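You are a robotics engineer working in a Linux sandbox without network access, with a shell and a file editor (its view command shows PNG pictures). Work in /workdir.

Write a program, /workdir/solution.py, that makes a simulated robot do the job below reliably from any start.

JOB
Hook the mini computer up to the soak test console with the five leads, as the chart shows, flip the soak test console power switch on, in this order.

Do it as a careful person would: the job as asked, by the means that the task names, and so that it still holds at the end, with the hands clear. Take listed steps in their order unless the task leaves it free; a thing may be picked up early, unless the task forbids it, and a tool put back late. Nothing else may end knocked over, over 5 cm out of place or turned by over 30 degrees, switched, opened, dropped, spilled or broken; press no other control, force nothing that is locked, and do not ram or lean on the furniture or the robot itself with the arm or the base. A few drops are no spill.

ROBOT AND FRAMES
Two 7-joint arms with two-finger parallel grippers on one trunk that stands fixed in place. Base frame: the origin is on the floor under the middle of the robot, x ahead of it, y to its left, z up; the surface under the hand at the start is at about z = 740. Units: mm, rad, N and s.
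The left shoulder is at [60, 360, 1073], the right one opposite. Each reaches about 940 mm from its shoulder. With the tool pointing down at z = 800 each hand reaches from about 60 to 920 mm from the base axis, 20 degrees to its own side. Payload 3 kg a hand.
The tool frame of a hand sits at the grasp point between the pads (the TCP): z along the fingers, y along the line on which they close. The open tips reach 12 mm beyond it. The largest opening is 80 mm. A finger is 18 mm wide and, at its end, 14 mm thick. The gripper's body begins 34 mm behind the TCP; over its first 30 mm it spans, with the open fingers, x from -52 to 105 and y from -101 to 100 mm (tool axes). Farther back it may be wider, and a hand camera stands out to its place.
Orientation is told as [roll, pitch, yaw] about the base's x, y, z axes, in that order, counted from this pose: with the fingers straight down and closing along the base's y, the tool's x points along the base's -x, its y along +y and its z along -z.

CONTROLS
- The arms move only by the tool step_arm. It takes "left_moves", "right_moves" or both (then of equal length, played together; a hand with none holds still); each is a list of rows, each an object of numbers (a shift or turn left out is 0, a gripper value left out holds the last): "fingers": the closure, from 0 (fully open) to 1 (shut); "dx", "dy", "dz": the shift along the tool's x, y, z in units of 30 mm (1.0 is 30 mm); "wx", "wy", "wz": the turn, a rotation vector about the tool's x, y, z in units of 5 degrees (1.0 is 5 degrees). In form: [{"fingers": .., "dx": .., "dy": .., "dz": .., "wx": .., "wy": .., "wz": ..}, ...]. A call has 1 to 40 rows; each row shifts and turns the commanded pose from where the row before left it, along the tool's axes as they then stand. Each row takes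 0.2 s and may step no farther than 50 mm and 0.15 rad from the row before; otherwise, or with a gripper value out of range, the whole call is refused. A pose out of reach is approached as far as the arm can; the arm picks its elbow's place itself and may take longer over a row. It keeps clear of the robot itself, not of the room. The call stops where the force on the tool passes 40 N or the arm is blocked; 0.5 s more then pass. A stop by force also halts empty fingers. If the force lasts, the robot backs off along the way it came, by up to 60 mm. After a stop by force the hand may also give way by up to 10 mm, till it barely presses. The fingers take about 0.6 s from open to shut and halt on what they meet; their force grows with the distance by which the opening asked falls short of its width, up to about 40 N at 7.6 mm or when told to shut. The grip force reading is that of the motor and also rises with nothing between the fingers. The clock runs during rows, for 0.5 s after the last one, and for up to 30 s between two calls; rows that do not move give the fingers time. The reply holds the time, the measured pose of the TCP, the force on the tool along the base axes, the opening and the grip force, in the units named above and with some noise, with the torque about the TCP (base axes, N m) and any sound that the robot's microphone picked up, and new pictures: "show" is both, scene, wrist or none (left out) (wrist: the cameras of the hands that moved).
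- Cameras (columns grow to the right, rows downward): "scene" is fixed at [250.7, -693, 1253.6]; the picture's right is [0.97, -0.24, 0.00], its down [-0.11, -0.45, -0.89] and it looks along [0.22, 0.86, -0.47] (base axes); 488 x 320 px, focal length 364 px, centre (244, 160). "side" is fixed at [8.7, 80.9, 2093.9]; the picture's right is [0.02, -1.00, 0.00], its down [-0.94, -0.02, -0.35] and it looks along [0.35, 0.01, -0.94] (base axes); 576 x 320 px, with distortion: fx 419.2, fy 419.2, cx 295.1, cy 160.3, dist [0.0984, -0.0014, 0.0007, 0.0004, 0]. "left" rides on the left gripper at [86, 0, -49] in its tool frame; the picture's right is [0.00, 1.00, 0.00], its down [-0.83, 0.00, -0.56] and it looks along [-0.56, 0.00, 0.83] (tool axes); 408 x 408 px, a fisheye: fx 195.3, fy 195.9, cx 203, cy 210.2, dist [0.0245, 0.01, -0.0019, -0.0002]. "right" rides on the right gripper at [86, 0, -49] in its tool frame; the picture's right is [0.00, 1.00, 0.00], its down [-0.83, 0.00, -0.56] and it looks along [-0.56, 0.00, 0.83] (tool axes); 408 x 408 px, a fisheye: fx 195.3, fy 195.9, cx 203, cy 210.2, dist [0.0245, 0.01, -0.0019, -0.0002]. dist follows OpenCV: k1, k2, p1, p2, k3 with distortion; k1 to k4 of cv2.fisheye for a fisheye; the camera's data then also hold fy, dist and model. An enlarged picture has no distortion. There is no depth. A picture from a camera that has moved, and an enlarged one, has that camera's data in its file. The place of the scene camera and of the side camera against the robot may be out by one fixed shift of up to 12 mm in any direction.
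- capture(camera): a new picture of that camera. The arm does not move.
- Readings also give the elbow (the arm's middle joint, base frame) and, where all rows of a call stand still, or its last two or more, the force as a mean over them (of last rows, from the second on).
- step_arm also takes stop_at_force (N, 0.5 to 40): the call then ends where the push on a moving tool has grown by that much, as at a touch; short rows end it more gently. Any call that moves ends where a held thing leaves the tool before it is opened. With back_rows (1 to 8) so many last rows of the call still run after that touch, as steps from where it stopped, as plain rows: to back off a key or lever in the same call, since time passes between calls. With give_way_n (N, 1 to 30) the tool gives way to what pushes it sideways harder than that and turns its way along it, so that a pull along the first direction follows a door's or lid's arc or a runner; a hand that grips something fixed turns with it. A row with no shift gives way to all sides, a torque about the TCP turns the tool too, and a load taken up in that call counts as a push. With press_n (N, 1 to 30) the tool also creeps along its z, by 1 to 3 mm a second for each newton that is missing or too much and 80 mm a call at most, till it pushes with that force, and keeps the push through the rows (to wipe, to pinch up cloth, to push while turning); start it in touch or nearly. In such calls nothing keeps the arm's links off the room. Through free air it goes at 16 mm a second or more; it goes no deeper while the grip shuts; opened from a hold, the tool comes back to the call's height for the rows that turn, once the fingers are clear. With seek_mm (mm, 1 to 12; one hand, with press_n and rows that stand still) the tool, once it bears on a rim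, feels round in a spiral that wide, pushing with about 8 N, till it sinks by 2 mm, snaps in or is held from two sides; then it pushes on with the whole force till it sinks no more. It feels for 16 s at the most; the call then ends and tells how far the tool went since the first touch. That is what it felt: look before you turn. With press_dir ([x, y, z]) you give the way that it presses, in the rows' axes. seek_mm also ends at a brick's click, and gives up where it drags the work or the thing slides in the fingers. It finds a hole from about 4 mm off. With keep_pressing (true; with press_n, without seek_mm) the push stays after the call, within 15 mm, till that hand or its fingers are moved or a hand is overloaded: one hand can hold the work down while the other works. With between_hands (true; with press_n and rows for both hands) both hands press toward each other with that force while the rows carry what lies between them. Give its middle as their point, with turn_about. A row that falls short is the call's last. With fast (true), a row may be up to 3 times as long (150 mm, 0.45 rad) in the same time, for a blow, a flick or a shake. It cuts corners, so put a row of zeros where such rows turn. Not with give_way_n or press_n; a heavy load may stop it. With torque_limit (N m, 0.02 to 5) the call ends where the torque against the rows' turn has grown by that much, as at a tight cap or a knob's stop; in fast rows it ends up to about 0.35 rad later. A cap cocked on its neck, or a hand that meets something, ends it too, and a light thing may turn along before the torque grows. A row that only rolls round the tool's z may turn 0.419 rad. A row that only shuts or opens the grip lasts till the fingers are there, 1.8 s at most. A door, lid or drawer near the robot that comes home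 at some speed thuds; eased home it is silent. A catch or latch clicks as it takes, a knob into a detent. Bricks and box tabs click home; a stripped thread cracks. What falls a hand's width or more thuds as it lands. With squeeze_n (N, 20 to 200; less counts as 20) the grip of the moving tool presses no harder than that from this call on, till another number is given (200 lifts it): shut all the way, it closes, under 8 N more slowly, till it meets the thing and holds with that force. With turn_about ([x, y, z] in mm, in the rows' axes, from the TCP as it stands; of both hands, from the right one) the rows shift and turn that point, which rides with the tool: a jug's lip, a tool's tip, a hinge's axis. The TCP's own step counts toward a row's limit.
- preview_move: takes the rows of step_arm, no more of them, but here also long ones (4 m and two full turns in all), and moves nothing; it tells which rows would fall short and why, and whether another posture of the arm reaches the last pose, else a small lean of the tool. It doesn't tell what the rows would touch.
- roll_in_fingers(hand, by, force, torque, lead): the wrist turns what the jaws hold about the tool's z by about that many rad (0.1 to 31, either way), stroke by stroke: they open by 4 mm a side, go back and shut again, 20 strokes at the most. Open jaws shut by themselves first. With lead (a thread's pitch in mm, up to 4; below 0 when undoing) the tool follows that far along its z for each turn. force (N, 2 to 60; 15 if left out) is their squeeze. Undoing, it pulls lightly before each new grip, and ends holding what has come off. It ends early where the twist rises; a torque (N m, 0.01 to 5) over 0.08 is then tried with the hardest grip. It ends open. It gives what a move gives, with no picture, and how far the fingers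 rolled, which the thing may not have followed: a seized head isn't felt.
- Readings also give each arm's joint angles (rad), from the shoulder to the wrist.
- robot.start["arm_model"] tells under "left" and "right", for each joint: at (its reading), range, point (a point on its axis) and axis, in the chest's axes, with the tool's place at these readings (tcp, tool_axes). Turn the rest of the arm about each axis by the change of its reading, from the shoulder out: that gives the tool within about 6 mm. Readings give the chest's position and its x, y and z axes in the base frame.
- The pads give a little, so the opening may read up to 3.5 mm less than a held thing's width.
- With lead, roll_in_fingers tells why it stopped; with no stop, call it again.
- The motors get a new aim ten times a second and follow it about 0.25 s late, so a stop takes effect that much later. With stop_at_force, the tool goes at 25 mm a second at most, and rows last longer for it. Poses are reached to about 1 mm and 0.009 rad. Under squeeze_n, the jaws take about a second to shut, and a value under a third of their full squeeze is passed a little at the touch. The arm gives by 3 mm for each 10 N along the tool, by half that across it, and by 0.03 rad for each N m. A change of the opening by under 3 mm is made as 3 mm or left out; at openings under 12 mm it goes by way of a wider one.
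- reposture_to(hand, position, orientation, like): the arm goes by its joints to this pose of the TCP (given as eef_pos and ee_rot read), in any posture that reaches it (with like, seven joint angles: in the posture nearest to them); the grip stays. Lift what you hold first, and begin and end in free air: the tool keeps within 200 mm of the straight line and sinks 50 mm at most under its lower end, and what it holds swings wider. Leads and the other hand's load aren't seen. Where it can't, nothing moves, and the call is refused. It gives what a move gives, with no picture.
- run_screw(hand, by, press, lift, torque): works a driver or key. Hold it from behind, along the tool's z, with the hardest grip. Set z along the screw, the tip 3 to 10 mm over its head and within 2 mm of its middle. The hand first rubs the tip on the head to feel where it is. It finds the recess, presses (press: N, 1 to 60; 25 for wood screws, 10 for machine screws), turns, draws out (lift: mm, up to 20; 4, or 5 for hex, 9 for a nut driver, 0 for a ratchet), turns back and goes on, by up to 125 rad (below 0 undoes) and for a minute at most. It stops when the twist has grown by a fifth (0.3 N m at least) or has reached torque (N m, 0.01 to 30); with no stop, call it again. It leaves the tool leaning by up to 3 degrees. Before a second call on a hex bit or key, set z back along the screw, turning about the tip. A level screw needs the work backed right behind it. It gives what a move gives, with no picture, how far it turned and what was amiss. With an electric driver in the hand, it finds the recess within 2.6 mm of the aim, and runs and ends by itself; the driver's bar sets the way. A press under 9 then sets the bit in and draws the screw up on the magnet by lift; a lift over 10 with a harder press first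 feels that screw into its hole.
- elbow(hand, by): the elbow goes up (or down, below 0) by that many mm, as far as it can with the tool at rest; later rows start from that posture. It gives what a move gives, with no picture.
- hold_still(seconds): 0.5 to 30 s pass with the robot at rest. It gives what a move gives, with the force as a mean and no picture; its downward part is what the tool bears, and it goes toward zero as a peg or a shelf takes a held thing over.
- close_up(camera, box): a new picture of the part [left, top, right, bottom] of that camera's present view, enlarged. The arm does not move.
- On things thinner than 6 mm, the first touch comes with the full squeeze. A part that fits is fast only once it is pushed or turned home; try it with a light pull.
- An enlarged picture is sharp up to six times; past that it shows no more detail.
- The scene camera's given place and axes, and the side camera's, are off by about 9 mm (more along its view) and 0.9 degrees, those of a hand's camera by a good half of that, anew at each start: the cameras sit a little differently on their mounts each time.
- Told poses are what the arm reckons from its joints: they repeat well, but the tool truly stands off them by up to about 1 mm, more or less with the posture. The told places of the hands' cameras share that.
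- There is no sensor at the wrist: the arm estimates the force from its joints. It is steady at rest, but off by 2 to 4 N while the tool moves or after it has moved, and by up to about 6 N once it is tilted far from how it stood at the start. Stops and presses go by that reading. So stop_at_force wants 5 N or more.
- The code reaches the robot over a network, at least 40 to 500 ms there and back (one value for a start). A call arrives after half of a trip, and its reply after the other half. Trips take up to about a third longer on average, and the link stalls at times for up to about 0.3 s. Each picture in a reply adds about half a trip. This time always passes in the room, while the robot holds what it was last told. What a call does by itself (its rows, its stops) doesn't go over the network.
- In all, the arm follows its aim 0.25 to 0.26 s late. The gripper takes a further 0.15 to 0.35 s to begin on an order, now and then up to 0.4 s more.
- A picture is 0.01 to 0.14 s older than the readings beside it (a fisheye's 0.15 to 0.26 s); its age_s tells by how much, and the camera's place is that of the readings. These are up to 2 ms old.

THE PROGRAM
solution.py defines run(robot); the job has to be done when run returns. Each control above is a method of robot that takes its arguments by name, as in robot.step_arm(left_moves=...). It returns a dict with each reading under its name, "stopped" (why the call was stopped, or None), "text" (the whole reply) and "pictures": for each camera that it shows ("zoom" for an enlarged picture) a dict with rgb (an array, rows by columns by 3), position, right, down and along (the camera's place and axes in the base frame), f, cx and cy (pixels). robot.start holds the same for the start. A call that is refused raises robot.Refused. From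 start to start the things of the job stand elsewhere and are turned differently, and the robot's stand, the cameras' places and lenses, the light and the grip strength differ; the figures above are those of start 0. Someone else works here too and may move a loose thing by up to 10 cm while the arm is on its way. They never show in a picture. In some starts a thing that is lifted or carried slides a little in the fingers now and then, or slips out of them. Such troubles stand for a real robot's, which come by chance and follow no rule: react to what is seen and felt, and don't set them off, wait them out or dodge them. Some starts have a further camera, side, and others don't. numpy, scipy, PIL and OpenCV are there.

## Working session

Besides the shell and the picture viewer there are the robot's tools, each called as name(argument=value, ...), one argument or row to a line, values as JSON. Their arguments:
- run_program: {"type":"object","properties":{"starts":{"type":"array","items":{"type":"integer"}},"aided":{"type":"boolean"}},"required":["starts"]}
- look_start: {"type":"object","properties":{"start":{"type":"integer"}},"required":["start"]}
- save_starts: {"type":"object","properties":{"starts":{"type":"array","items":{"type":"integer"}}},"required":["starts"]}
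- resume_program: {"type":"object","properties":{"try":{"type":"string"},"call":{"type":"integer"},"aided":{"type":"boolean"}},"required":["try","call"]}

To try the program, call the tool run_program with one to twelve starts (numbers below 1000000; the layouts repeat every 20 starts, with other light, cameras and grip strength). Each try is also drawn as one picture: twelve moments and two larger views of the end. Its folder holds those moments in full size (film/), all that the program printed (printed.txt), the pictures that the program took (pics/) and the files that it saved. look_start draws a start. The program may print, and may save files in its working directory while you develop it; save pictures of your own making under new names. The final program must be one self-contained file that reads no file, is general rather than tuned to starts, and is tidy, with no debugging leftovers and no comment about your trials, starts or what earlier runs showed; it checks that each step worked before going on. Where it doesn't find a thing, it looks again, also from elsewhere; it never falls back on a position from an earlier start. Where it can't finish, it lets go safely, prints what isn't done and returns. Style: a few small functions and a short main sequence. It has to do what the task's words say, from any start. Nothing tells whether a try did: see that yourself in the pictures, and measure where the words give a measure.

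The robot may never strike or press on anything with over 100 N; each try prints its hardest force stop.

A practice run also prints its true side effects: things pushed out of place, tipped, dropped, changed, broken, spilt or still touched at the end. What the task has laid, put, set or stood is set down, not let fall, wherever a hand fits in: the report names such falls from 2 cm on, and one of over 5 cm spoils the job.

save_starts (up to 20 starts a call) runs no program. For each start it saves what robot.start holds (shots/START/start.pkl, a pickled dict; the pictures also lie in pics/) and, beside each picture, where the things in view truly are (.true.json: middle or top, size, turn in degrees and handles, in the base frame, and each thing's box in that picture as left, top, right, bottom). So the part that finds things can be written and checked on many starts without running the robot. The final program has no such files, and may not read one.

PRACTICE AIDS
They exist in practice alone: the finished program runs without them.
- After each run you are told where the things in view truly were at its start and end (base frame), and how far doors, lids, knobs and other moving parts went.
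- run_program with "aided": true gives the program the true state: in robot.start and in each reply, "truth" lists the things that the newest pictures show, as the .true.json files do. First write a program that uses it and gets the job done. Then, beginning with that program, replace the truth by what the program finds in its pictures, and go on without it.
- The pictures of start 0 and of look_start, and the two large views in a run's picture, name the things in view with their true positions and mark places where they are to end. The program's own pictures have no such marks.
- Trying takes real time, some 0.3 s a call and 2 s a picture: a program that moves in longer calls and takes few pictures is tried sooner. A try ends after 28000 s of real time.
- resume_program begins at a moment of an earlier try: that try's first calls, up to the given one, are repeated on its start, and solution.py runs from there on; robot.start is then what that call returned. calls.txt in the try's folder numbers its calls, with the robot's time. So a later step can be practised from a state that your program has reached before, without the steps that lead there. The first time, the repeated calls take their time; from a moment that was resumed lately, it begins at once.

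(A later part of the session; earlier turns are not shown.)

run_program(
  starts=[20,21,23,25,29,30,31,35,39,47,32,37],
  aided=true,
)

```text
start 20: the program ran to its end; ended at 841 s after 619 calls; force stops 0; side effects: none; picture: runs/028_start20/film.png
truly, at the start (base frame, mm): red power lead middle [367.0, 7.0, 742.0]; red power plug middle [347.0, 243.0, 746.0], turned 5.0 degrees; red power plug middle [387.0, -230.0, 746.0], turned -175.0 degrees; black video lead middle [413.0, 137.0, 742.0]; black video plug middle [408.0, 376.0, 745.0], turned 1.0 degrees; black video plug middle [417.0, -101.0, 745.0], turned -180.0 degrees; blue usb lead middle [278.0, 126.0, 742.0]; blue usb plug middle [291.0, 363.0, 745.0], turned -3.0 degrees; blue usb plug middle [264.0, -111.0, 745.0], turned 177.0 degrees; yellow network lead middle [447.0, 46.0, 742.0]; yellow network plug middle [463.0, 284.0, 746.0], turned -4.0 degrees; yellow network plug middle [430.0, -192.0, 746.0], turned 174.0 degrees; green sound lead middle [319.0, 161.0, 742.0]; green sound plug middle [328.0, 400.0, 745.0], turned -2.0 degrees; green sound plug middle [310.0, -78.0, 745.0], turned 178.0 degrees; soak test console power switch middle [522.0, -110.0, 839.0], turned to -0.0 degrees (shut 0.0, open 26.0)
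truly, at the end (base frame, mm): red power lead middle [381.0, 214.0, 763.0]; red power plug middle [484.0, 364.0, 782.0], turned -90.0 degrees; red power plug middle [480.0, 61.0, 782.0], turned -93.0 degrees; black video lead middle [369.0, 205.0, 757.0]; black video plug middle [482.0, 330.0, 781.0], turned -90.0 degrees; black video plug middle [480.0, 96.0, 781.0], turned -92.0 degrees; blue usb lead middle [377.0, 105.0, 762.0]; blue usb plug middle [483.0, 260.0, 782.0], turned -90.0 degrees; blue usb plug middle [475.0, -42.0, 782.0], turned -93.0 degrees; yellow network lead middle [371.0, 103.0, 756.0]; yellow network plug middle [486.0, 226.0, 782.0], turned -89.0 degrees; yellow network plug middle [479.0, -8.0, 782.0], turned -92.0 degrees; green sound lead middle [374.0, 55.0, 762.0]; green sound plug middle [487.0, 168.0, 782.0], turned -90.0 degrees; green sound plug middle [477.0, -76.0, 782.0], turned -92.0 degrees; soak test console power switch middle [524.0, -110.0, 839.0], turned to 26.0 degrees (shut 0.0, open 26.0)
truly, parts that move: soak test console power switch turns from 0 (shut) to 26 (open) degrees: -0 at the start, -0 to 26 on the way, 26 at the end

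start 21: the program ran to its end; ended at 977 s after 639 calls; force stops 0; side effects: none; picture: runs/028_start21/film.png
truly, at the start (base frame, mm): red power lead middle [384.0, 24.0, 742.0]; red power plug middle [430.0, 257.0, 746.0], turned -11.0 degrees; red power plug middle [338.0, -210.0, 746.0], turned 169.0 degrees; black video lead middle [477.0, 165.0, 742.0]; black video plug middle [488.0, 403.0, 745.0], turned -2.0 degrees; black video plug middle [467.0, -74.0, 745.0], turned 178.0 degrees; blue usb lead middle [329.0, 202.0, 742.0]; blue usb plug middle [345.0, 439.0, 745.0], turned -4.0 degrees; blue usb plug middle [314.0, -35.0, 745.0], turned 176.0 degrees; yellow network lead middle [442.0, 87.0, 742.0]; yellow network plug middle [438.0, 325.0, 746.0], turned 1.0 degrees; yellow network plug middle [447.0, -152.0, 746.0], turned -179.0 degrees; green sound lead middle [373.0, 170.0, 742.0]; green sound plug middle [386.0, 409.0, 745.0], turned -3.0 degrees; green sound plug middle [354.0, -68.0, 745.0], turned 173.0 degrees; soak test console power switch middle [566.0, -127.0, 839.0], turned to -0.0 degrees (shut 0.0, open 26.0)
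truly, at the end (base frame, mm): red power lead middle [414.0, 181.0, 759.0]; red power plug middle [504.0, 341.0, 782.0], turned -80.0 degrees; red power plug middle [531.0, 47.0, 782.0], turned -94.0 degrees; black video lead middle [405.0, 188.0, 759.0]; black video plug middle [507.0, 308.0, 782.0], turned -82.0 degrees; black video plug middle [530.0, 82.0, 781.0], turned -90.0 degrees; blue usb lead middle [419.0, 93.0, 763.0]; blue usb plug middle [519.0, 238.0, 781.0], turned -81.0 degrees; blue usb plug middle [526.0, -56.0, 782.0], turned -93.0 degrees; yellow network lead middle [424.0, 98.0, 760.0]; yellow network plug middle [526.0, 207.0, 782.0], turned -83.0 degrees; yellow network plug middle [530.0, -22.0, 782.0], turned -92.0 degrees; green sound lead middle [418.0, 34.0, 761.0]; green sound plug middle [535.0, 148.0, 782.0], turned -82.0 degrees; green sound plug middle [528.0, -91.0, 782.0], turned -92.0 degrees; soak test console power switch middle [574.0, -125.0, 839.0], turned to 26.0 degrees (shut 0.0, open 26.0)
truly, parts that move: soak test console power switch turns from 0 (shut) to 26 (open) degrees: -0 at the start, -0 to 26 on the way, 26 at the end

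start 23: the program ran to its end; ended at 1380 s after 714 calls; force stops 2, the hardest at 40 N; side effects: none; picture: runs/028_start23/film.png
truly, at the start (base frame, mm): red power lead middle [509.0, 110.0, 742.0]; red power plug middle [460.0, 341.0, 746.0], turned 19.0 degrees; red power plug middle [527.0, -126.0, 746.0], turned -172.0 degrees; black video lead middle [539.0, 222.0, 742.0]; black video plug middle [534.0, 460.0, 745.0], turned 1.0 degrees; black video plug middle [543.0, -17.0, 745.0], turned 180.0 degrees; blue usb lead middle [376.0, 153.0, 742.0]; blue usb plug middle [380.0, 390.0, 745.0], turned -1.0 degrees; blue usb plug middle [371.0, -85.0, 745.0], turned 179.0 degrees; yellow network lead middle [475.0, 144.0, 744.0]; yellow network plug middle [521.0, 374.0, 747.0], turned 0.0 degrees; yellow network plug middle [431.0, -84.0, 746.0], turned -176.0 degrees; green sound lead middle [440.0, 178.0, 743.0]; green sound plug middle [424.0, 415.0, 745.0], turned 7.0 degrees; green sound plug middle [474.0, -57.0, 745.0], turned -164.0 degrees; soak test console power switch middle [606.0, -8.0, 839.0], turned to -0.0 degrees (shut 0.0, open 26.0)
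truly, at the end (base frame, mm): red power lead middle [488.0, 335.0, 761.0]; red power plug middle [584.0, 497.0, 781.0], turned -89.0 degrees; red power plug middle [578.0, 168.0, 782.0], turned -96.0 degrees; black video lead middle [475.0, 335.0, 756.0]; black video plug middle [581.0, 464.0, 781.0], turned -91.0 degrees; black video plug middle [579.0, 203.0, 781.0], turned -92.0 degrees; blue usb lead middle [480.0, 233.0, 763.0]; blue usb plug middle [583.0, 393.0, 782.0], turned -89.0 degrees; blue usb plug middle [568.0, 65.0, 782.0], turned -96.0 degrees; yellow network lead middle [473.0, 220.0, 759.0]; yellow network plug middle [586.0, 360.0, 782.0], turned -89.0 degrees; yellow network plug middle [574.0, 100.0, 782.0], turned -95.0 degrees; green sound lead middle [473.0, 164.0, 759.0]; green sound plug middle [586.0, 301.0, 782.0], turned -90.0 degrees; green sound plug middle [568.0, 31.0, 782.0], turned -95.0 degrees; soak test console power switch middle [612.0, -5.0, 839.0], turned to 26.0 degrees (shut 0.0, open 26.0)
truly, parts that move: soak test console power switch turns from 0 (shut) to 26 (open) degrees: -0 at the start, -0 to 26 on the way, 26 at the end

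start 25: the program ran to its end; ended at 1340 s after 892 calls; force stops 0; side effects: none; picture: runs/028_start25/film.png
truly, at the start (base frame, mm): red power lead middle [482.0, 64.0, 742.0]; red power plug middle [487.0, 301.0, 746.0], turned -1.0 degrees; red power plug middle [477.0, -174.0, 746.0], turned 179.0 degrees; black video lead middle [516.0, 127.0, 744.0]; black video plug middle [538.0, 363.0, 745.0], turned -1.0 degrees; black video plug middle [449.0, -100.0, 746.0], turned 150.0 degrees; blue usb lead middle [368.0, 88.0, 742.0]; blue usb plug middle [369.0, 325.0, 745.0], turned 0.0 degrees; blue usb plug middle [367.0, -150.0, 745.0], turned 180.0 degrees; yellow network lead middle [506.0, -7.0, 744.0]; yellow network plug middle [519.0, 220.0, 746.0], turned -22.0 degrees; yellow network plug middle [542.0, -238.0, 746.0], turned -178.0 degrees; green sound lead middle [411.0, 86.0, 742.0]; green sound plug middle [412.0, 325.0, 745.0], turned 0.0 degrees; green sound plug middle [409.0, -153.0, 745.0], turned 180.0 degrees; soak test console power switch middle [620.0, -162.0, 839.0], turned to -0.0 degrees (shut 0.0, open 26.0)
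truly, at the end (base frame, mm): red power lead middle [485.0, 169.0, 764.0]; red power plug middle [583.0, 328.0, 782.0], turned -89.0 degrees; red power plug middle [580.0, 10.0, 782.0], turned -94.0 degrees; black video lead middle [473.0, 168.0, 757.0]; black video plug middle [582.0, 294.0, 782.0], turned -90.0 degrees; black video plug middle [581.0, 46.0, 782.0], turned -93.0 degrees; blue usb lead middle [386.0, 174.0, 721.0]; blue usb plug middle [583.0, 224.0, 781.0], turned -90.0 degrees; blue usb plug middle [300.0, 150.0, 539.0], turned 60.0 degrees; yellow network lead middle [471.0, 62.0, 758.0]; yellow network plug middle [585.0, 191.0, 782.0], turned -89.0 degrees; yellow network plug middle [579.0, -58.0, 782.0], turned -94.0 degrees; green sound lead middle [402.0, 38.0, 751.0]; green sound plug middle [585.0, 132.0, 782.0], turned -90.0 degrees; green sound plug middle [384.0, -152.0, 746.0], turned -142.0 degrees; soak test console power switch middle [620.0, -161.0, 839.0], turned to -0.0 degrees (shut 0.0, open 26.0)
truly, parts that move: soak test console power switch turns from 0 (shut) to 26 (open) degrees: -0 at the start, -0 to -0 on the way, -0 at the end
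Stopped, as no way is found to plug the blue lead into the console. Not done: the blue lead is not in the console, the green lead is not in the console, the console is not switched on

start 29: the program ran to its end; ended at 1118 s after 675 calls; force stops 1, the hardest at 64 N; side effects: none; picture: runs/028_start29/film.png
truly, at the start (base frame, mm): red power lead middle [363.0, 46.0, 742.0]; red power plug middle [362.0, 283.0, 746.0], turned 0.0 degrees; red power plug middle [364.0, -192.0, 746.0], turned -180.0 degrees; black video lead middle [538.0, 137.0, 742.0]; black video plug middle [538.0, 375.0, 745.0], turned 0.0 degrees; black video plug middle [538.0, -101.0, 745.0], turned -180.0 degrees; blue usb lead middle [478.0, 188.0, 742.0]; blue usb plug middle [486.0, 426.0, 745.0], turned -2.0 degrees; blue usb plug middle [470.0, -49.0, 745.0], turned 178.0 degrees; yellow network lead middle [492.0, -2.0, 742.0]; yellow network plug middle [484.0, 236.0, 746.0], turned 2.0 degrees; yellow network plug middle [500.0, -241.0, 746.0], turned -178.0 degrees; green sound lead middle [419.0, 37.0, 742.0]; green sound plug middle [440.0, 275.0, 745.0], turned -5.0 degrees; green sound plug middle [398.0, -201.0, 745.0], turned 175.0 degrees; soak test console power switch middle [602.0, -126.0, 839.0], turned to -0.0 degrees (shut 0.0, open 26.0)
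truly, at the end (base frame, mm): red power lead middle [488.0, 213.0, 767.0]; red power plug middle [584.0, 381.0, 782.0], turned -89.0 degrees; red power plug middle [578.0, 47.0, 782.0], turned -96.0 degrees; black video lead middle [473.0, 213.0, 758.0]; black video plug middle [581.0, 346.0, 781.0], turned -87.0 degrees; black video plug middle [580.0, 82.0, 782.0], turned -93.0 degrees; blue usb lead middle [484.0, 115.0, 763.0]; blue usb plug middle [583.0, 277.0, 782.0], turned -90.0 degrees; blue usb plug middle [568.0, -55.0, 782.0], turned -97.0 degrees; yellow network lead middle [471.0, 109.0, 757.0]; yellow network plug middle [586.0, 244.0, 782.0], turned -89.0 degrees; yellow network plug middle [574.0, -22.0, 782.0], turned -95.0 degrees; green sound lead middle [470.0, 55.0, 759.0]; green sound plug middle [587.0, 185.0, 782.0], turned -90.0 degrees; green sound plug middle [568.0, -90.0, 782.0], turned -96.0 degrees; soak test console power switch middle [613.0, -126.0, 839.0], turned to 26.0 degrees (shut 0.0, open 26.0)
truly, parts that move: soak test console power switch turns from 0 (shut) to 26 (open) degrees: -0 at the start, -0 to 26 on the way, 26 at the end

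start 30: the program ran to its end; ended at 642 s after 438 calls; force stops 0; side effects: none; picture: runs/028_start30/film.png
truly, at the start (base frame, mm): red power lead middle [358.0, 123.0, 745.0]; red power plug middle [349.0, 358.0, 746.0], turned 1.0 degrees; red power plug middle [393.0, -110.0, 747.0], turned -163.0 degrees; black video lead middle [437.0, 174.0, 742.0]; black video plug middle [438.0, 413.0, 745.0], turned 0.0 degrees; black video plug middle [436.0, -64.0, 745.0], turned 180.0 degrees; blue usb lead middle [288.0, 33.0, 742.0]; blue usb plug middle [272.0, 270.0, 745.0], turned 4.0 degrees; blue usb plug middle [303.0, -204.0, 745.0], turned -176.0 degrees; yellow network lead middle [377.0, 25.0, 743.0]; yellow network plug middle [390.0, 259.0, 746.0], turned 1.0 degrees; yellow network plug middle [366.0, -212.0, 746.0], turned 179.0 degrees; green sound lead middle [350.0, 181.0, 743.0]; green sound plug middle [398.0, 411.0, 745.0], turned -8.0 degrees; green sound plug middle [315.0, -49.0, 745.0], turned -179.0 degrees; soak test console power switch middle [505.0, -116.0, 839.0], turned to -0.0 degrees (shut 0.0, open 26.0)
truly, at the end (base frame, mm): red power lead middle [321.0, 123.0, 745.0]; red power plug middle [278.0, 350.0, 746.0], turned -3.0 degrees; red power plug middle [386.0, -102.0, 747.0], turned -169.0 degrees; black video lead middle [436.0, 172.0, 742.0]; black video plug middle [438.0, 409.0, 745.0], turned -4.0 degrees; black video plug middle [436.0, -64.0, 745.0], turned 180.0 degrees; blue usb lead middle [271.0, 30.0, 742.0]; blue usb plug middle [245.0, 264.0, 745.0], turned -7.0 degrees; blue usb plug middle [303.0, -204.0, 745.0], turned -176.0 degrees; yellow network lead middle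 [364.0, 28.0, 743.0]; yellow network plug middle [359.0, 266.0, 746.0], turned 0.0 degrees; yellow network plug middle [366.0, -210.0, 746.0], turned 176.0 degrees; green sound lead middle [295.0, 138.0, 744.0]; green sound plug middle [336.0, 155.0, 745.0], turned -166.0 degrees; green sound plug middle [320.0, -68.0, 746.0], turned 177.0 degrees; soak test console power switch middle [505.0, -116.0, 839.0], turned to -0.0 degrees (shut 0.0, open 26.0)
truly, parts that move: soak test console power switch turns from 0 (shut) to 26 (open) degrees: -0 at the start, -0 to -0 on the way, -0 at the end
Stopped, as the green plug is not where it was seen. Not done: the green lead is not in the computer, the yellow lead is not in the computer, the blue lead is not in the computer, the black lead is not in the computer, the red lead is not in the computer, the black lead is not in the console, the red lead is not in the console, the yellow lead is not in the console, the blue lead is not in the console, the green lead is not in the console, the console is not switched on

start 31: the program ran to its end; ended at 1253 s after 865 calls; force stops 0; side effects: none; picture: runs/028_start31/film.png
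truly, at the start (base frame, mm): red power lead middle [482.0, 238.0, 744.0]; red power plug middle [502.0, 475.0, 746.0], turned -3.0 degrees; red power plug middle [463.0, 2.0, 746.0], turned 177.0 degrees; black video lead middle [533.0, 187.0, 742.0]; black video plug middle [539.0, 425.0, 745.0], turned -1.0 degrees; black video plug middle [528.0, -51.0, 745.0], turned 179.0 degrees; blue usb lead middle [415.0, 191.0, 742.0]; blue usb plug middle [385.0, 423.0, 745.0], turned -1.0 degrees; blue usb plug middle [411.0, -38.0, 745.0], turned 163.0 degrees; yellow network lead middle [503.0, 118.0, 743.0]; yellow network plug middle [507.0, 353.0, 748.0], turned 2.0 degrees; yellow network plug middle [503.0, -119.0, 746.0], turned -180.0 degrees; green sound lead middle [371.0, 90.0, 742.0]; green sound plug middle [355.0, 328.0, 745.0], turned 4.0 degrees; green sound plug middle [392.0, -146.0, 745.0], turned -171.0 degrees; soak test console power switch middle [606.0, -68.0, 839.0], turned to -0.0 degrees (shut 0.0, open 26.0)
truly, at the end (base frame, mm): red power lead middle [491.0, 262.0, 768.0]; red power plug middle [583.0, 444.0, 781.0], turned -88.0 degrees; red power plug middle [576.0, 103.0, 782.0], turned -92.0 degrees; black video lead middle [476.0, 272.0, 756.0]; black video plug middle [581.0, 411.0, 782.0], turned -93.0 degrees; black video plug middle [576.0, 138.0, 781.0], turned -89.0 degrees; blue usb lead middle [490.0, 177.0, 767.0]; blue usb plug middle [583.0, 340.0, 782.0], turned -89.0 degrees; blue usb plug middle [572.0, 0.0, 782.0], turned -93.0 degrees; yellow network lead middle [474.0, 167.0, 758.0]; yellow network plug middle [585.0, 307.0, 782.0], turned -88.0 degrees; yellow network plug middle [577.0, 35.0, 782.0],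 turned -92.0 degrees; green sound lead middle [474.0, 111.0, 761.0]; green sound plug middle [586.0, 248.0, 782.0], turned -90.0 degrees; green sound plug middle [574.0, -33.0, 782.0], turned -93.0 degrees; soak test console power switch middle [621.0, -68.0, 839.0], turned to 26.0 degrees (shut 0.0, open 26.0)
truly, parts that move: soak test console power switch turns from 0 (shut) to 26 (open) degrees: -0 at the start, -0 to 26 on the way, 26 at the end

start 35: the program ran to its end; ended at 834 s after 560 calls; force stops 0; side effects: none; picture: runs/028_start35/film.png
truly, at the start (base frame, mm): red power lead middle [461.0, 124.0, 743.0]; red power plug middle [449.0, 359.0, 746.0], turned -5.0 degrees; red power plug middle [460.0, -110.0, 746.0], turned 171.0 degrees; black video lead middle [510.0, 143.0, 742.0]; black video plug middle [497.0, 379.0, 745.0], turned 2.0 degrees; black video plug middle [527.0, -93.0, 745.0], turned -175.0 degrees; blue usb lead middle [373.0, 125.0, 742.0]; blue usb plug middle [391.0, 362.0, 745.0], turned -4.0 degrees; blue usb plug middle [355.0, -112.0, 745.0], turned 176.0 degrees; yellow network lead middle [472.0, 60.0, 745.0]; yellow network plug middle [492.0, 291.0, 749.0], turned 4.0 degrees; yellow network plug middle [419.0, -167.0, 746.0], turned 167.0 degrees; green sound lead middle [513.0, 235.0, 743.0]; green sound plug middle [458.0, 466.0, 745.0], turned 11.0 degrees; green sound plug middle [562.0, 4.0, 745.0], turned -171.0 degrees; soak test console power switch middle [632.0, -125.0, 839.0], turned to -0.0 degrees (shut 0.0, open 26.0)
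truly, at the end (base frame, mm): red power lead middle [450.0, 218.0, 752.0]; red power plug middle [584.0, 365.0, 782.0], turned -90.0 degrees; red power plug middle [408.0, -7.0, 746.0], turned 167.0 degrees; black video lead middle [467.0, 179.0, 750.0]; black video plug middle [581.0, 330.0, 781.0], turned -87.0 degrees; black video plug middle [552.0, 17.0, 745.0], turned -107.0 degrees; blue usb lead middle [419.0, 127.0, 753.0]; blue usb plug middle [583.0, 261.0, 782.0], turned -90.0 degrees; blue usb plug middle [356.0, -91.0, 745.0], turned 179.0 degrees; yellow network lead middle [452.0, 81.0, 751.0]; yellow network plug middle [586.0, 227.0, 782.0], turned -89.0 degrees; yellow network plug middle [429.0, -146.0, 746.0], turned 178.0 degrees; green sound lead middle [453.0, 134.0, 753.0]; green sound plug middle [587.0, 169.0, 782.0], turned -90.0 degrees; green sound plug middle [542.0, -4.0, 746.0], turned -129.0 degrees; soak test console power switch middle [632.0, -125.0, 839.0], turned to -0.0 degrees (shut 0.0, open 26.0)
truly, parts that move: soak test console power switch turns from 0 (shut) to 26 (open) degrees: -0 at the start, -0 to -0 on the way, -0 at the end
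Stopped, as the hand came down on something. Not done: the black lead is not in the console, the red lead is not in the console, the yellow lead is not in the console, the blue lead is not in the console, the green lead is not in the console, the console is not switched on

start 39: the program ran to its end; ended at 840 s after 617 calls; force stops 0; side effects: none; picture: runs/028_start39/film.png
truly, at the start (base frame, mm): red power lead middle [481.0, -64.0, 743.0]; red power plug middle [454.0, 170.0, 746.0], turned 3.0 degrees; red power plug middle [506.0, -298.0, 746.0], turned -175.0 degrees; black video lead middle [536.0, 124.0, 742.0]; black video plug middle [553.0, 361.0, 745.0], turned -4.0 degrees; black video plug middle [519.0, -114.0, 745.0], turned 175.0 degrees; blue usb lead middle [367.0, 73.0, 742.0]; blue usb plug middle [358.0, 311.0, 745.0], turned 2.0 degrees; blue usb plug middle [377.0, -164.0, 745.0], turned -178.0 degrees; yellow network lead middle [500.0, 35.0, 743.0]; yellow network plug middle [492.0, 274.0, 746.0], turned 0.0 degrees; yellow network plug middle [521.0, -201.0, 747.0], turned -168.0 degrees; green sound lead middle [410.0, -10.0, 742.0]; green sound plug middle [409.0, 229.0, 745.0], turned 0.0 degrees; green sound plug middle [411.0, -249.0, 745.0], turned -180.0 degrees; soak test console power switch middle [613.0, -153.0, 839.0], turned to -0.0 degrees (shut 0.0, open 26.0)
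truly, at the end (base frame, mm): red power lead middle [481.0, 185.0, 759.0]; red power plug middle [584.0, 339.0, 782.0], turned -89.0 degrees; red power plug middle [574.0, 20.0, 782.0], turned -96.0 degrees; black video lead middle [477.0, 164.0, 757.0]; black video plug middle [582.0, 306.0, 782.0], turned -90.0 degrees; black video plug middle [575.0, 55.0, 781.0], turned -93.0 degrees; blue usb lead middle [480.0, 76.0, 765.0]; blue usb plug middle [583.0, 236.0, 782.0], turned -90.0 degrees; blue usb plug middle [567.0, -84.0, 782.0], turned -94.0 degrees; yellow network lead middle [497.0, 74.0, 765.0]; yellow network plug middle [586.0, 203.0, 782.0], turned -90.0 degrees; yellow network plug middle [572.0, -49.0, 782.0], turned -93.0 degrees; green sound lead middle [468.0, 22.0, 760.0]; green sound plug middle [587.0, 144.0, 782.0], turned -90.0 degrees; green sound plug middle [569.0, -118.0, 782.0], turned -94.0 degrees; soak test console power switch middle [613.0, -153.0, 839.0], turned to -0.0 degrees (shut 0.0, open 26.0)
truly, parts that move: soak test console power switch turns from 0 (shut) to 26 (open) degrees: -0 at the start, -0 to -0 on the way, -0 at the end
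Stopped, as the left arm cannot go this way from its posture. Not done: the console is not switched on

start 47: the program ran to its end; ended at 1334 s after 741 calls; force stops 0; side effects: none; picture: runs/028_start47/film.png
truly, at the start (base frame, mm): red power lead middle [381.0, 174.0, 743.0]; red power plug middle [395.0, 410.0, 746.0], turned -8.0 degrees; red power plug middle [368.0, -62.0, 746.0], turned 178.0 degrees; black video lead middle [429.0, 169.0, 743.0]; black video plug middle [440.0, 405.0, 745.0], turned -3.0 degrees; black video plug middle [416.0, -66.0, 745.0], turned 177.0 degrees; blue usb lead middle [270.0, 135.0, 742.0]; blue usb plug middle [282.0, 372.0, 745.0], turned -3.0 degrees; blue usb plug middle [258.0, -103.0, 745.0], turned 177.0 degrees; yellow network lead middle [449.0, 74.0, 743.0]; yellow network plug middle [459.0, 305.0, 746.0], turned -17.0 degrees; yellow network plug middle [483.0, -158.0, 747.0], turned -172.0 degrees; green sound lead middle [393.0, 268.0, 743.0]; green sound plug middle [425.0, 502.0, 745.0], turned -5.0 degrees; green sound plug middle [387.0, 36.0, 746.0], turned -166.0 degrees; soak test console power switch middle [504.0, -59.0, 839.0], turned to -0.0 degrees (shut 0.0, open 26.0)
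truly, at the end (base frame, mm): red power lead middle [381.0, 270.0, 759.0]; red power plug middle [484.0, 421.0, 782.0], turned -89.0 degrees; red power plug middle [480.0, 115.0, 782.0], turned -94.0 degrees; black video lead middle [385.0, 250.0, 757.0]; black video plug middle [482.0, 388.0, 782.0], turned -93.0 degrees; black video plug middle [480.0, 149.0, 782.0], turned -90.0 degrees; blue usb lead middle [378.0, 165.0, 764.0]; blue usb plug middle [483.0, 317.0, 782.0], turned -89.0 degrees; blue usb plug middle [473.0, 12.0, 782.0], turned -94.0 degrees; yellow network lead middle [387.0, 157.0, 756.0]; yellow network plug middle [486.0, 285.0, 782.0], turned -92.0 degrees; yellow network plug middle [478.0, 46.0, 782.0], turned -92.0 degrees; green sound lead middle [368.0, 112.0, 760.0]; green sound plug middle [487.0, 225.0, 782.0], turned -90.0 degrees; green sound plug middle [475.0, -22.0, 782.0], turned -94.0 degrees; soak test console power switch middle [521.0, -57.0, 839.0], turned to 26.0 degrees (shut 0.0, open 26.0)
truly, parts that move: soak test console power switch turns from 0 (shut) to 26 (open) degrees: -0 at the start, -0 to 26 on the way, 26 at the end

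start 32: the program ran to its end; ended at 1185 s after 651 calls; force stops 0; side effects: none; picture: runs/028_start32/film.png
truly, at the start (base frame, mm): red power lead middle [304.0, 106.0, 742.0]; red power plug middle [357.0, 335.0, 746.0], turned -14.0 degrees; red power plug middle [261.0, -127.0, 746.0], turned 169.0 degrees; black video lead middle [380.0, 166.0, 744.0]; black video plug middle [420.0, 399.0, 745.0], turned -10.0 degrees; black video plug middle [323.0, -64.0, 748.0], turned 162.0 degrees; blue usb lead middle [291.0, 217.0, 744.0]; blue usb plug middle [333.0, 446.0, 745.0], turned -14.0 degrees; blue usb plug middle [306.0, -10.0, 746.0], turned -157.0 degrees; yellow network lead middle [414.0, 69.0, 743.0]; yellow network plug middle [395.0, 306.0, 747.0], turned 7.0 degrees; yellow network plug middle [431.0, -169.0, 746.0], turned -176.0 degrees; green sound lead middle [312.0, 93.0, 744.0]; green sound plug middle [288.0, 326.0, 746.0], turned -6.0 degrees; green sound plug middle [350.0, -139.0, 745.0], turned -175.0 degrees; soak test console power switch middle [527.0, -70.0, 839.0], turned to -0.0 degrees (shut 0.0, open 26.0)
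truly, at the end (base frame, mm): red power lead middle [411.0, 280.0, 766.0]; red power plug middle [484.0, 438.0, 782.0], turned 91.0 degrees; red power plug middle [482.0, 103.0, 782.0], turned 88.0 degrees; black video lead middle [388.0, 240.0, 757.0]; black video plug middle [482.0, 404.0, 782.0], turned -87.0 degrees; black video plug middle [481.0, 138.0, 781.0], turned -89.0 degrees; blue usb lead middle [401.0, 169.0, 768.0]; blue usb plug middle [483.0, 335.0, 781.0], turned -90.0 degrees; blue usb plug middle [480.0, 0.0, 782.0], turned -92.0 degrees; yellow network lead middle [384.0, 156.0, 757.0]; yellow network plug middle [486.0, 302.0, 782.0], turned -91.0 degrees; yellow network plug middle [483.0, 34.0, 782.0], turned -90.0 degrees; green sound lead middle [385.0, 84.0, 761.0]; green sound plug middle [487.0, 243.0, 782.0], turned -90.0 degrees; green sound plug middle [482.0, -35.0, 782.0], turned -91.0 degrees; soak test console power switch middle [529.0, -68.0, 839.0], turned to 26.0 degrees (shut 0.0, open 26.0)
truly, parts that move: soak test console power switch turns from 0 (shut) to 26 (open) degrees: -0 at the start, -0 to 26 on the way, 26 at the end

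start 37: the program ran to its end; ended at 629 s after 370 calls; force stops 1, the hardest at 40 N; side effects: wj blue lead a on the floor; wj blue lead b on the floor; picture: runs/028_start37/film.png
truly, at the start (base frame, mm): red power lead middle [399.0, -15.0, 744.0]; red power plug middle [332.0, 210.0, 746.0], turned 7.0 degrees; red power plug middle [439.0, -242.0, 746.0], turned 174.0 degrees; black video lead middle [401.0, 22.0, 743.0]; black video plug middle [436.0, 255.0, 745.0], turned -9.0 degrees; black video plug middle [369.0, -212.0, 745.0], turned 174.0 degrees; blue usb lead middle [270.0, -4.0, 742.0]; blue usb plug middle [280.0, 233.0, 745.0], turned -2.0 degrees; blue usb plug middle [260.0, -241.0, 745.0], turned 178.0 degrees; yellow network lead middle [369.0, -46.0, 743.0]; yellow network plug middle [405.0, 187.0, 747.0], turned -7.0 degrees; yellow network plug middle [338.0, -281.0, 746.0], turned 171.0 degrees; green sound lead middle [357.0, 187.0, 742.0]; green sound plug middle [388.0, 424.0, 745.0], turned -7.0 degrees; green sound plug middle [328.0, -51.0, 745.0], turned 173.0 degrees; soak test console power switch middle [525.0, -167.0, 839.0], turned to -0.0 degrees (shut 0.0, open 26.0)
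truly, at the end (base frame, mm): red power lead middle [231.0, -37.0, 643.0]; red power plug middle [200.0, -30.0, 424.0], turned 131.0 degrees; red power plug middle [378.0, -72.0, 746.0], turned -108.0 degrees; black video lead middle [357.0, 26.0, 745.0]; black video plug middle [364.0, 263.0, 745.0], turned 4.0 degrees; black video plug middle [368.0, -212.0, 745.0], turned -180.0 degrees; blue usb lead middle [181.0, -460.0, 2.0]; blue usb plug middle [208.0, -694.0, 5.0], turned -167.0 degrees; blue usb plug middle [190.0, -223.0, 5.0], turned -3.0 degrees; yellow network lead middle [347.0, 63.0, 751.0]; yellow network plug middle [484.0, 183.0, 782.0], turned -88.0 degrees; yellow network plug middle [348.0, -155.0, 746.0], turned -178.0 degrees; green sound lead middle [316.0, 71.0, 750.0]; green sound plug middle [485.0, 124.0, 782.0], turned -89.0 degrees; green sound plug middle [327.0, -104.0, 746.0], turned -142.0 degrees; soak test console power switch middle [525.0, -167.0, 839.0], turned to -0.0 degrees (shut 0.0, open 26.0)
truly, parts that move: soak test console power switch turns from 0 (shut) to 26 (open) degrees: -0 at the start, -0 to -0 on the way, -0 at the end
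Stopped, as no way is found to plug the blue lead into the computer. Not done: the blue lead is not in the computer, the black lead is not in the computer, the red lead is not in the computer, the black lead is not in the console, the red lead is not in the console, the yellow lead is not in the console, the blue lead is not in the console, the green lead is not in the console, the console is not switched on
```

```bash
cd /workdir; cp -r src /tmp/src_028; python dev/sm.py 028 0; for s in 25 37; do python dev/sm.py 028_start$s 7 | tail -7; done
```

```text
028_start20 Rbla Mred Ryel Sgre Pgre Syel Pyel ~ Sblu Pblu Sbla Pbla Sred Pred |Mred Rbla Pbla Sred Pred Pyel Myel Pyel ~ Sblu Pblu Sgre Pgre sw sw END 841.3
028_start21 Mred Ryel Sgre Pgre Syel Pyel ~ Sblu Pblu Pbla Mbla Pbla ~ Pred |Ryel ! Ryel Mred Rbla Sbla Pbla Sred Pred ~ Syel Pyel Sblu Pblu Sgre Pgre sw sw END 976.7
028_start23 Mgre Mred Ryel Rbla Sgre Pgre ! Sgre Pgre ~ Syel Pyel Sblu Pblu Sbla Pbla ~ Sred Pred |Rred Mred Rbla Sbla Pbla ~ Sred Pred Syel Pyel Sblu Pblu Sgre Pgre sw sw END 1379.8
028_start25 Mgre Rred Ryel Sgre Pgre ~ Syel Pyel Sblu Pblu ~ ! Rblu ! Rblu ! Rblu ! Rblu ! Rblu ! Rblu Pblu ~ Pbla Mbla Pbla Mbla Pbla Sred Pred ~ |Rbla Rbla Rbla Rbla Rbla Rbla ! Rbla Ryel Rblu Sbla Rblu Pbla ~ Rblu Sred Rblu Pred Syel Pyel Rblu ! Rblu ! Rblu ! Rblu ! END 1339.7
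028_start29 Mgre Ryel Rbla Rbla ! Rbla Sgre Pgre ~ Syel Pyel ~ Sblu Pblu Pbla ~ Sred Pred |Mgre Ryel Mblu Rbla Sbla Pbla ~ Sred Pred Syel Pyel Sblu Pblu Sgre Pgre ~ sw sw END 1118.0
028_start30 Mred Rgre Ryel Pgre ~ ! Sgre Sgre ! Pgre Mgre ! Sgre ! Pgre Mgre ! Sgre ! Pgre Mgre ! Sgre ! Pgre Mgre Sgre ! Pgre ! Sgre ! END 642.2
028_start31 Ryel Rred Myel Rbla Mblu Rbla Sgre Pgre ~ Syel Pyel ~ Sblu Pblu Sbla Pbla Sred Pred ~ ! Rred Rred ! Pred Mred Pred ~ |Mgre Mblu Ryel Rbla Sbla Pbla ~ Sred Pred Mred Sred Pred Mred Sred Pred Pyel Sblu Pblu Sgre Pgre ~ sw sw END 1252.8
028_start32 Mred Ryel Rbla Sgre ! Pgre ! Sgre ! Pgre Syel Pyel ~ Sblu Pblu Pbla ~ Pred |Mgre Ryel Sbla ! Pbla ~ Sred Pred ~ Pyel ~ Sblu Pblu Sgre ! Pgre sw sw END 1184.3
028_start35 Ryel Sgre Pgre Syel Pyel ~ Sblu Pblu Pbla Mbla Pbla ~ Pred |Mred Rbla Pbla Rgre ! Rgre ! Rgre ! Rgre ! Rbla ! Rbla Rbla ! Rbla ! Rbla ! Rbla ! Rbla ! Rbla ! END 833.6
028_start37 Mred Ryel Myel Rbla Pgre ~ Syel Pyel ! ! ! ! ! ! ! ! ! ! ! END 629.0
028_start39 Ryel Rbla Mred Sgre Pgre Pyel Sblu Pblu Pbla Sred Pred |Mgre Mred Ryel Myel Rbla Sbla Pbla Sred Pred Pyel Myel Pyel Sblu Pblu Sgre Pgre sw END 839.7
028_start47 Rred Mred Rbla Ryel ! Ryel Pgre Syel Pyel ~ Sblu Pblu Sbla Pbla Pred |Rred Mred Rbla Ryel ! Ryel Ryel Sbla Pbla ~ Sred Pred ~ Pyel Sblu Pblu Sgre Pgre ~ sw sw END 1333.6
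     19:socket [11.33 2.05 0. ] 0.6904026 in hand [-4.53 -0.27 0. 0. ] roll -0.0
     33:the blue plug did not go into the computer
     35:seen blue [2.21, -113.22, -0.03, 0.51] [-6.68, 10.84]
     36:hover blue [ 1.24 14.85 0. ] 0.13 0.56 truly [-8.38 -2.92 38. -0.05]
     36:the hand came down on something
     39:hover blue [-0.65 5.32 0. ] 0.04 0.73 truly [-5.99 0.85 25. -0.02]
     39:the hand came down on something
     18:['heard: thud, thud']
     21:seen blue [19.75, 29.7, 1.23, 0.02] [-631.66, 115.15]
     21:seen red [-260.82, -175.94, 1.23, 0.0] [-145.52, -219.19]
     22:seen blue [5.77, 20.97, 1.6, 0.02] [-537.36, 323.74]
     22:seen red [-262.59, -77.88, 1.32, 0.0] [-259.75, -232.91]
     23:seen blue [17.23, 47.14, 1.44, 0.02] [-610.52, 239.16]
     26:seen blue [19.34, 31.87, 1.24, 0.02] [-632.31, 119.32]
```

```bash
cd /workdir; ls; wc -l src/*
```

```text
dev
pics
runs
shots
solution.py
src
start0
v
  159 src/1_head.py
  224 src/2_arm.py
  172 src/3_see.py
   93 src/4_leads.py
  162 src/5_bench.py
  147 src/6_plan.py
  218 src/7_steps.py
   21 src/9_main.py
 1196 total
```

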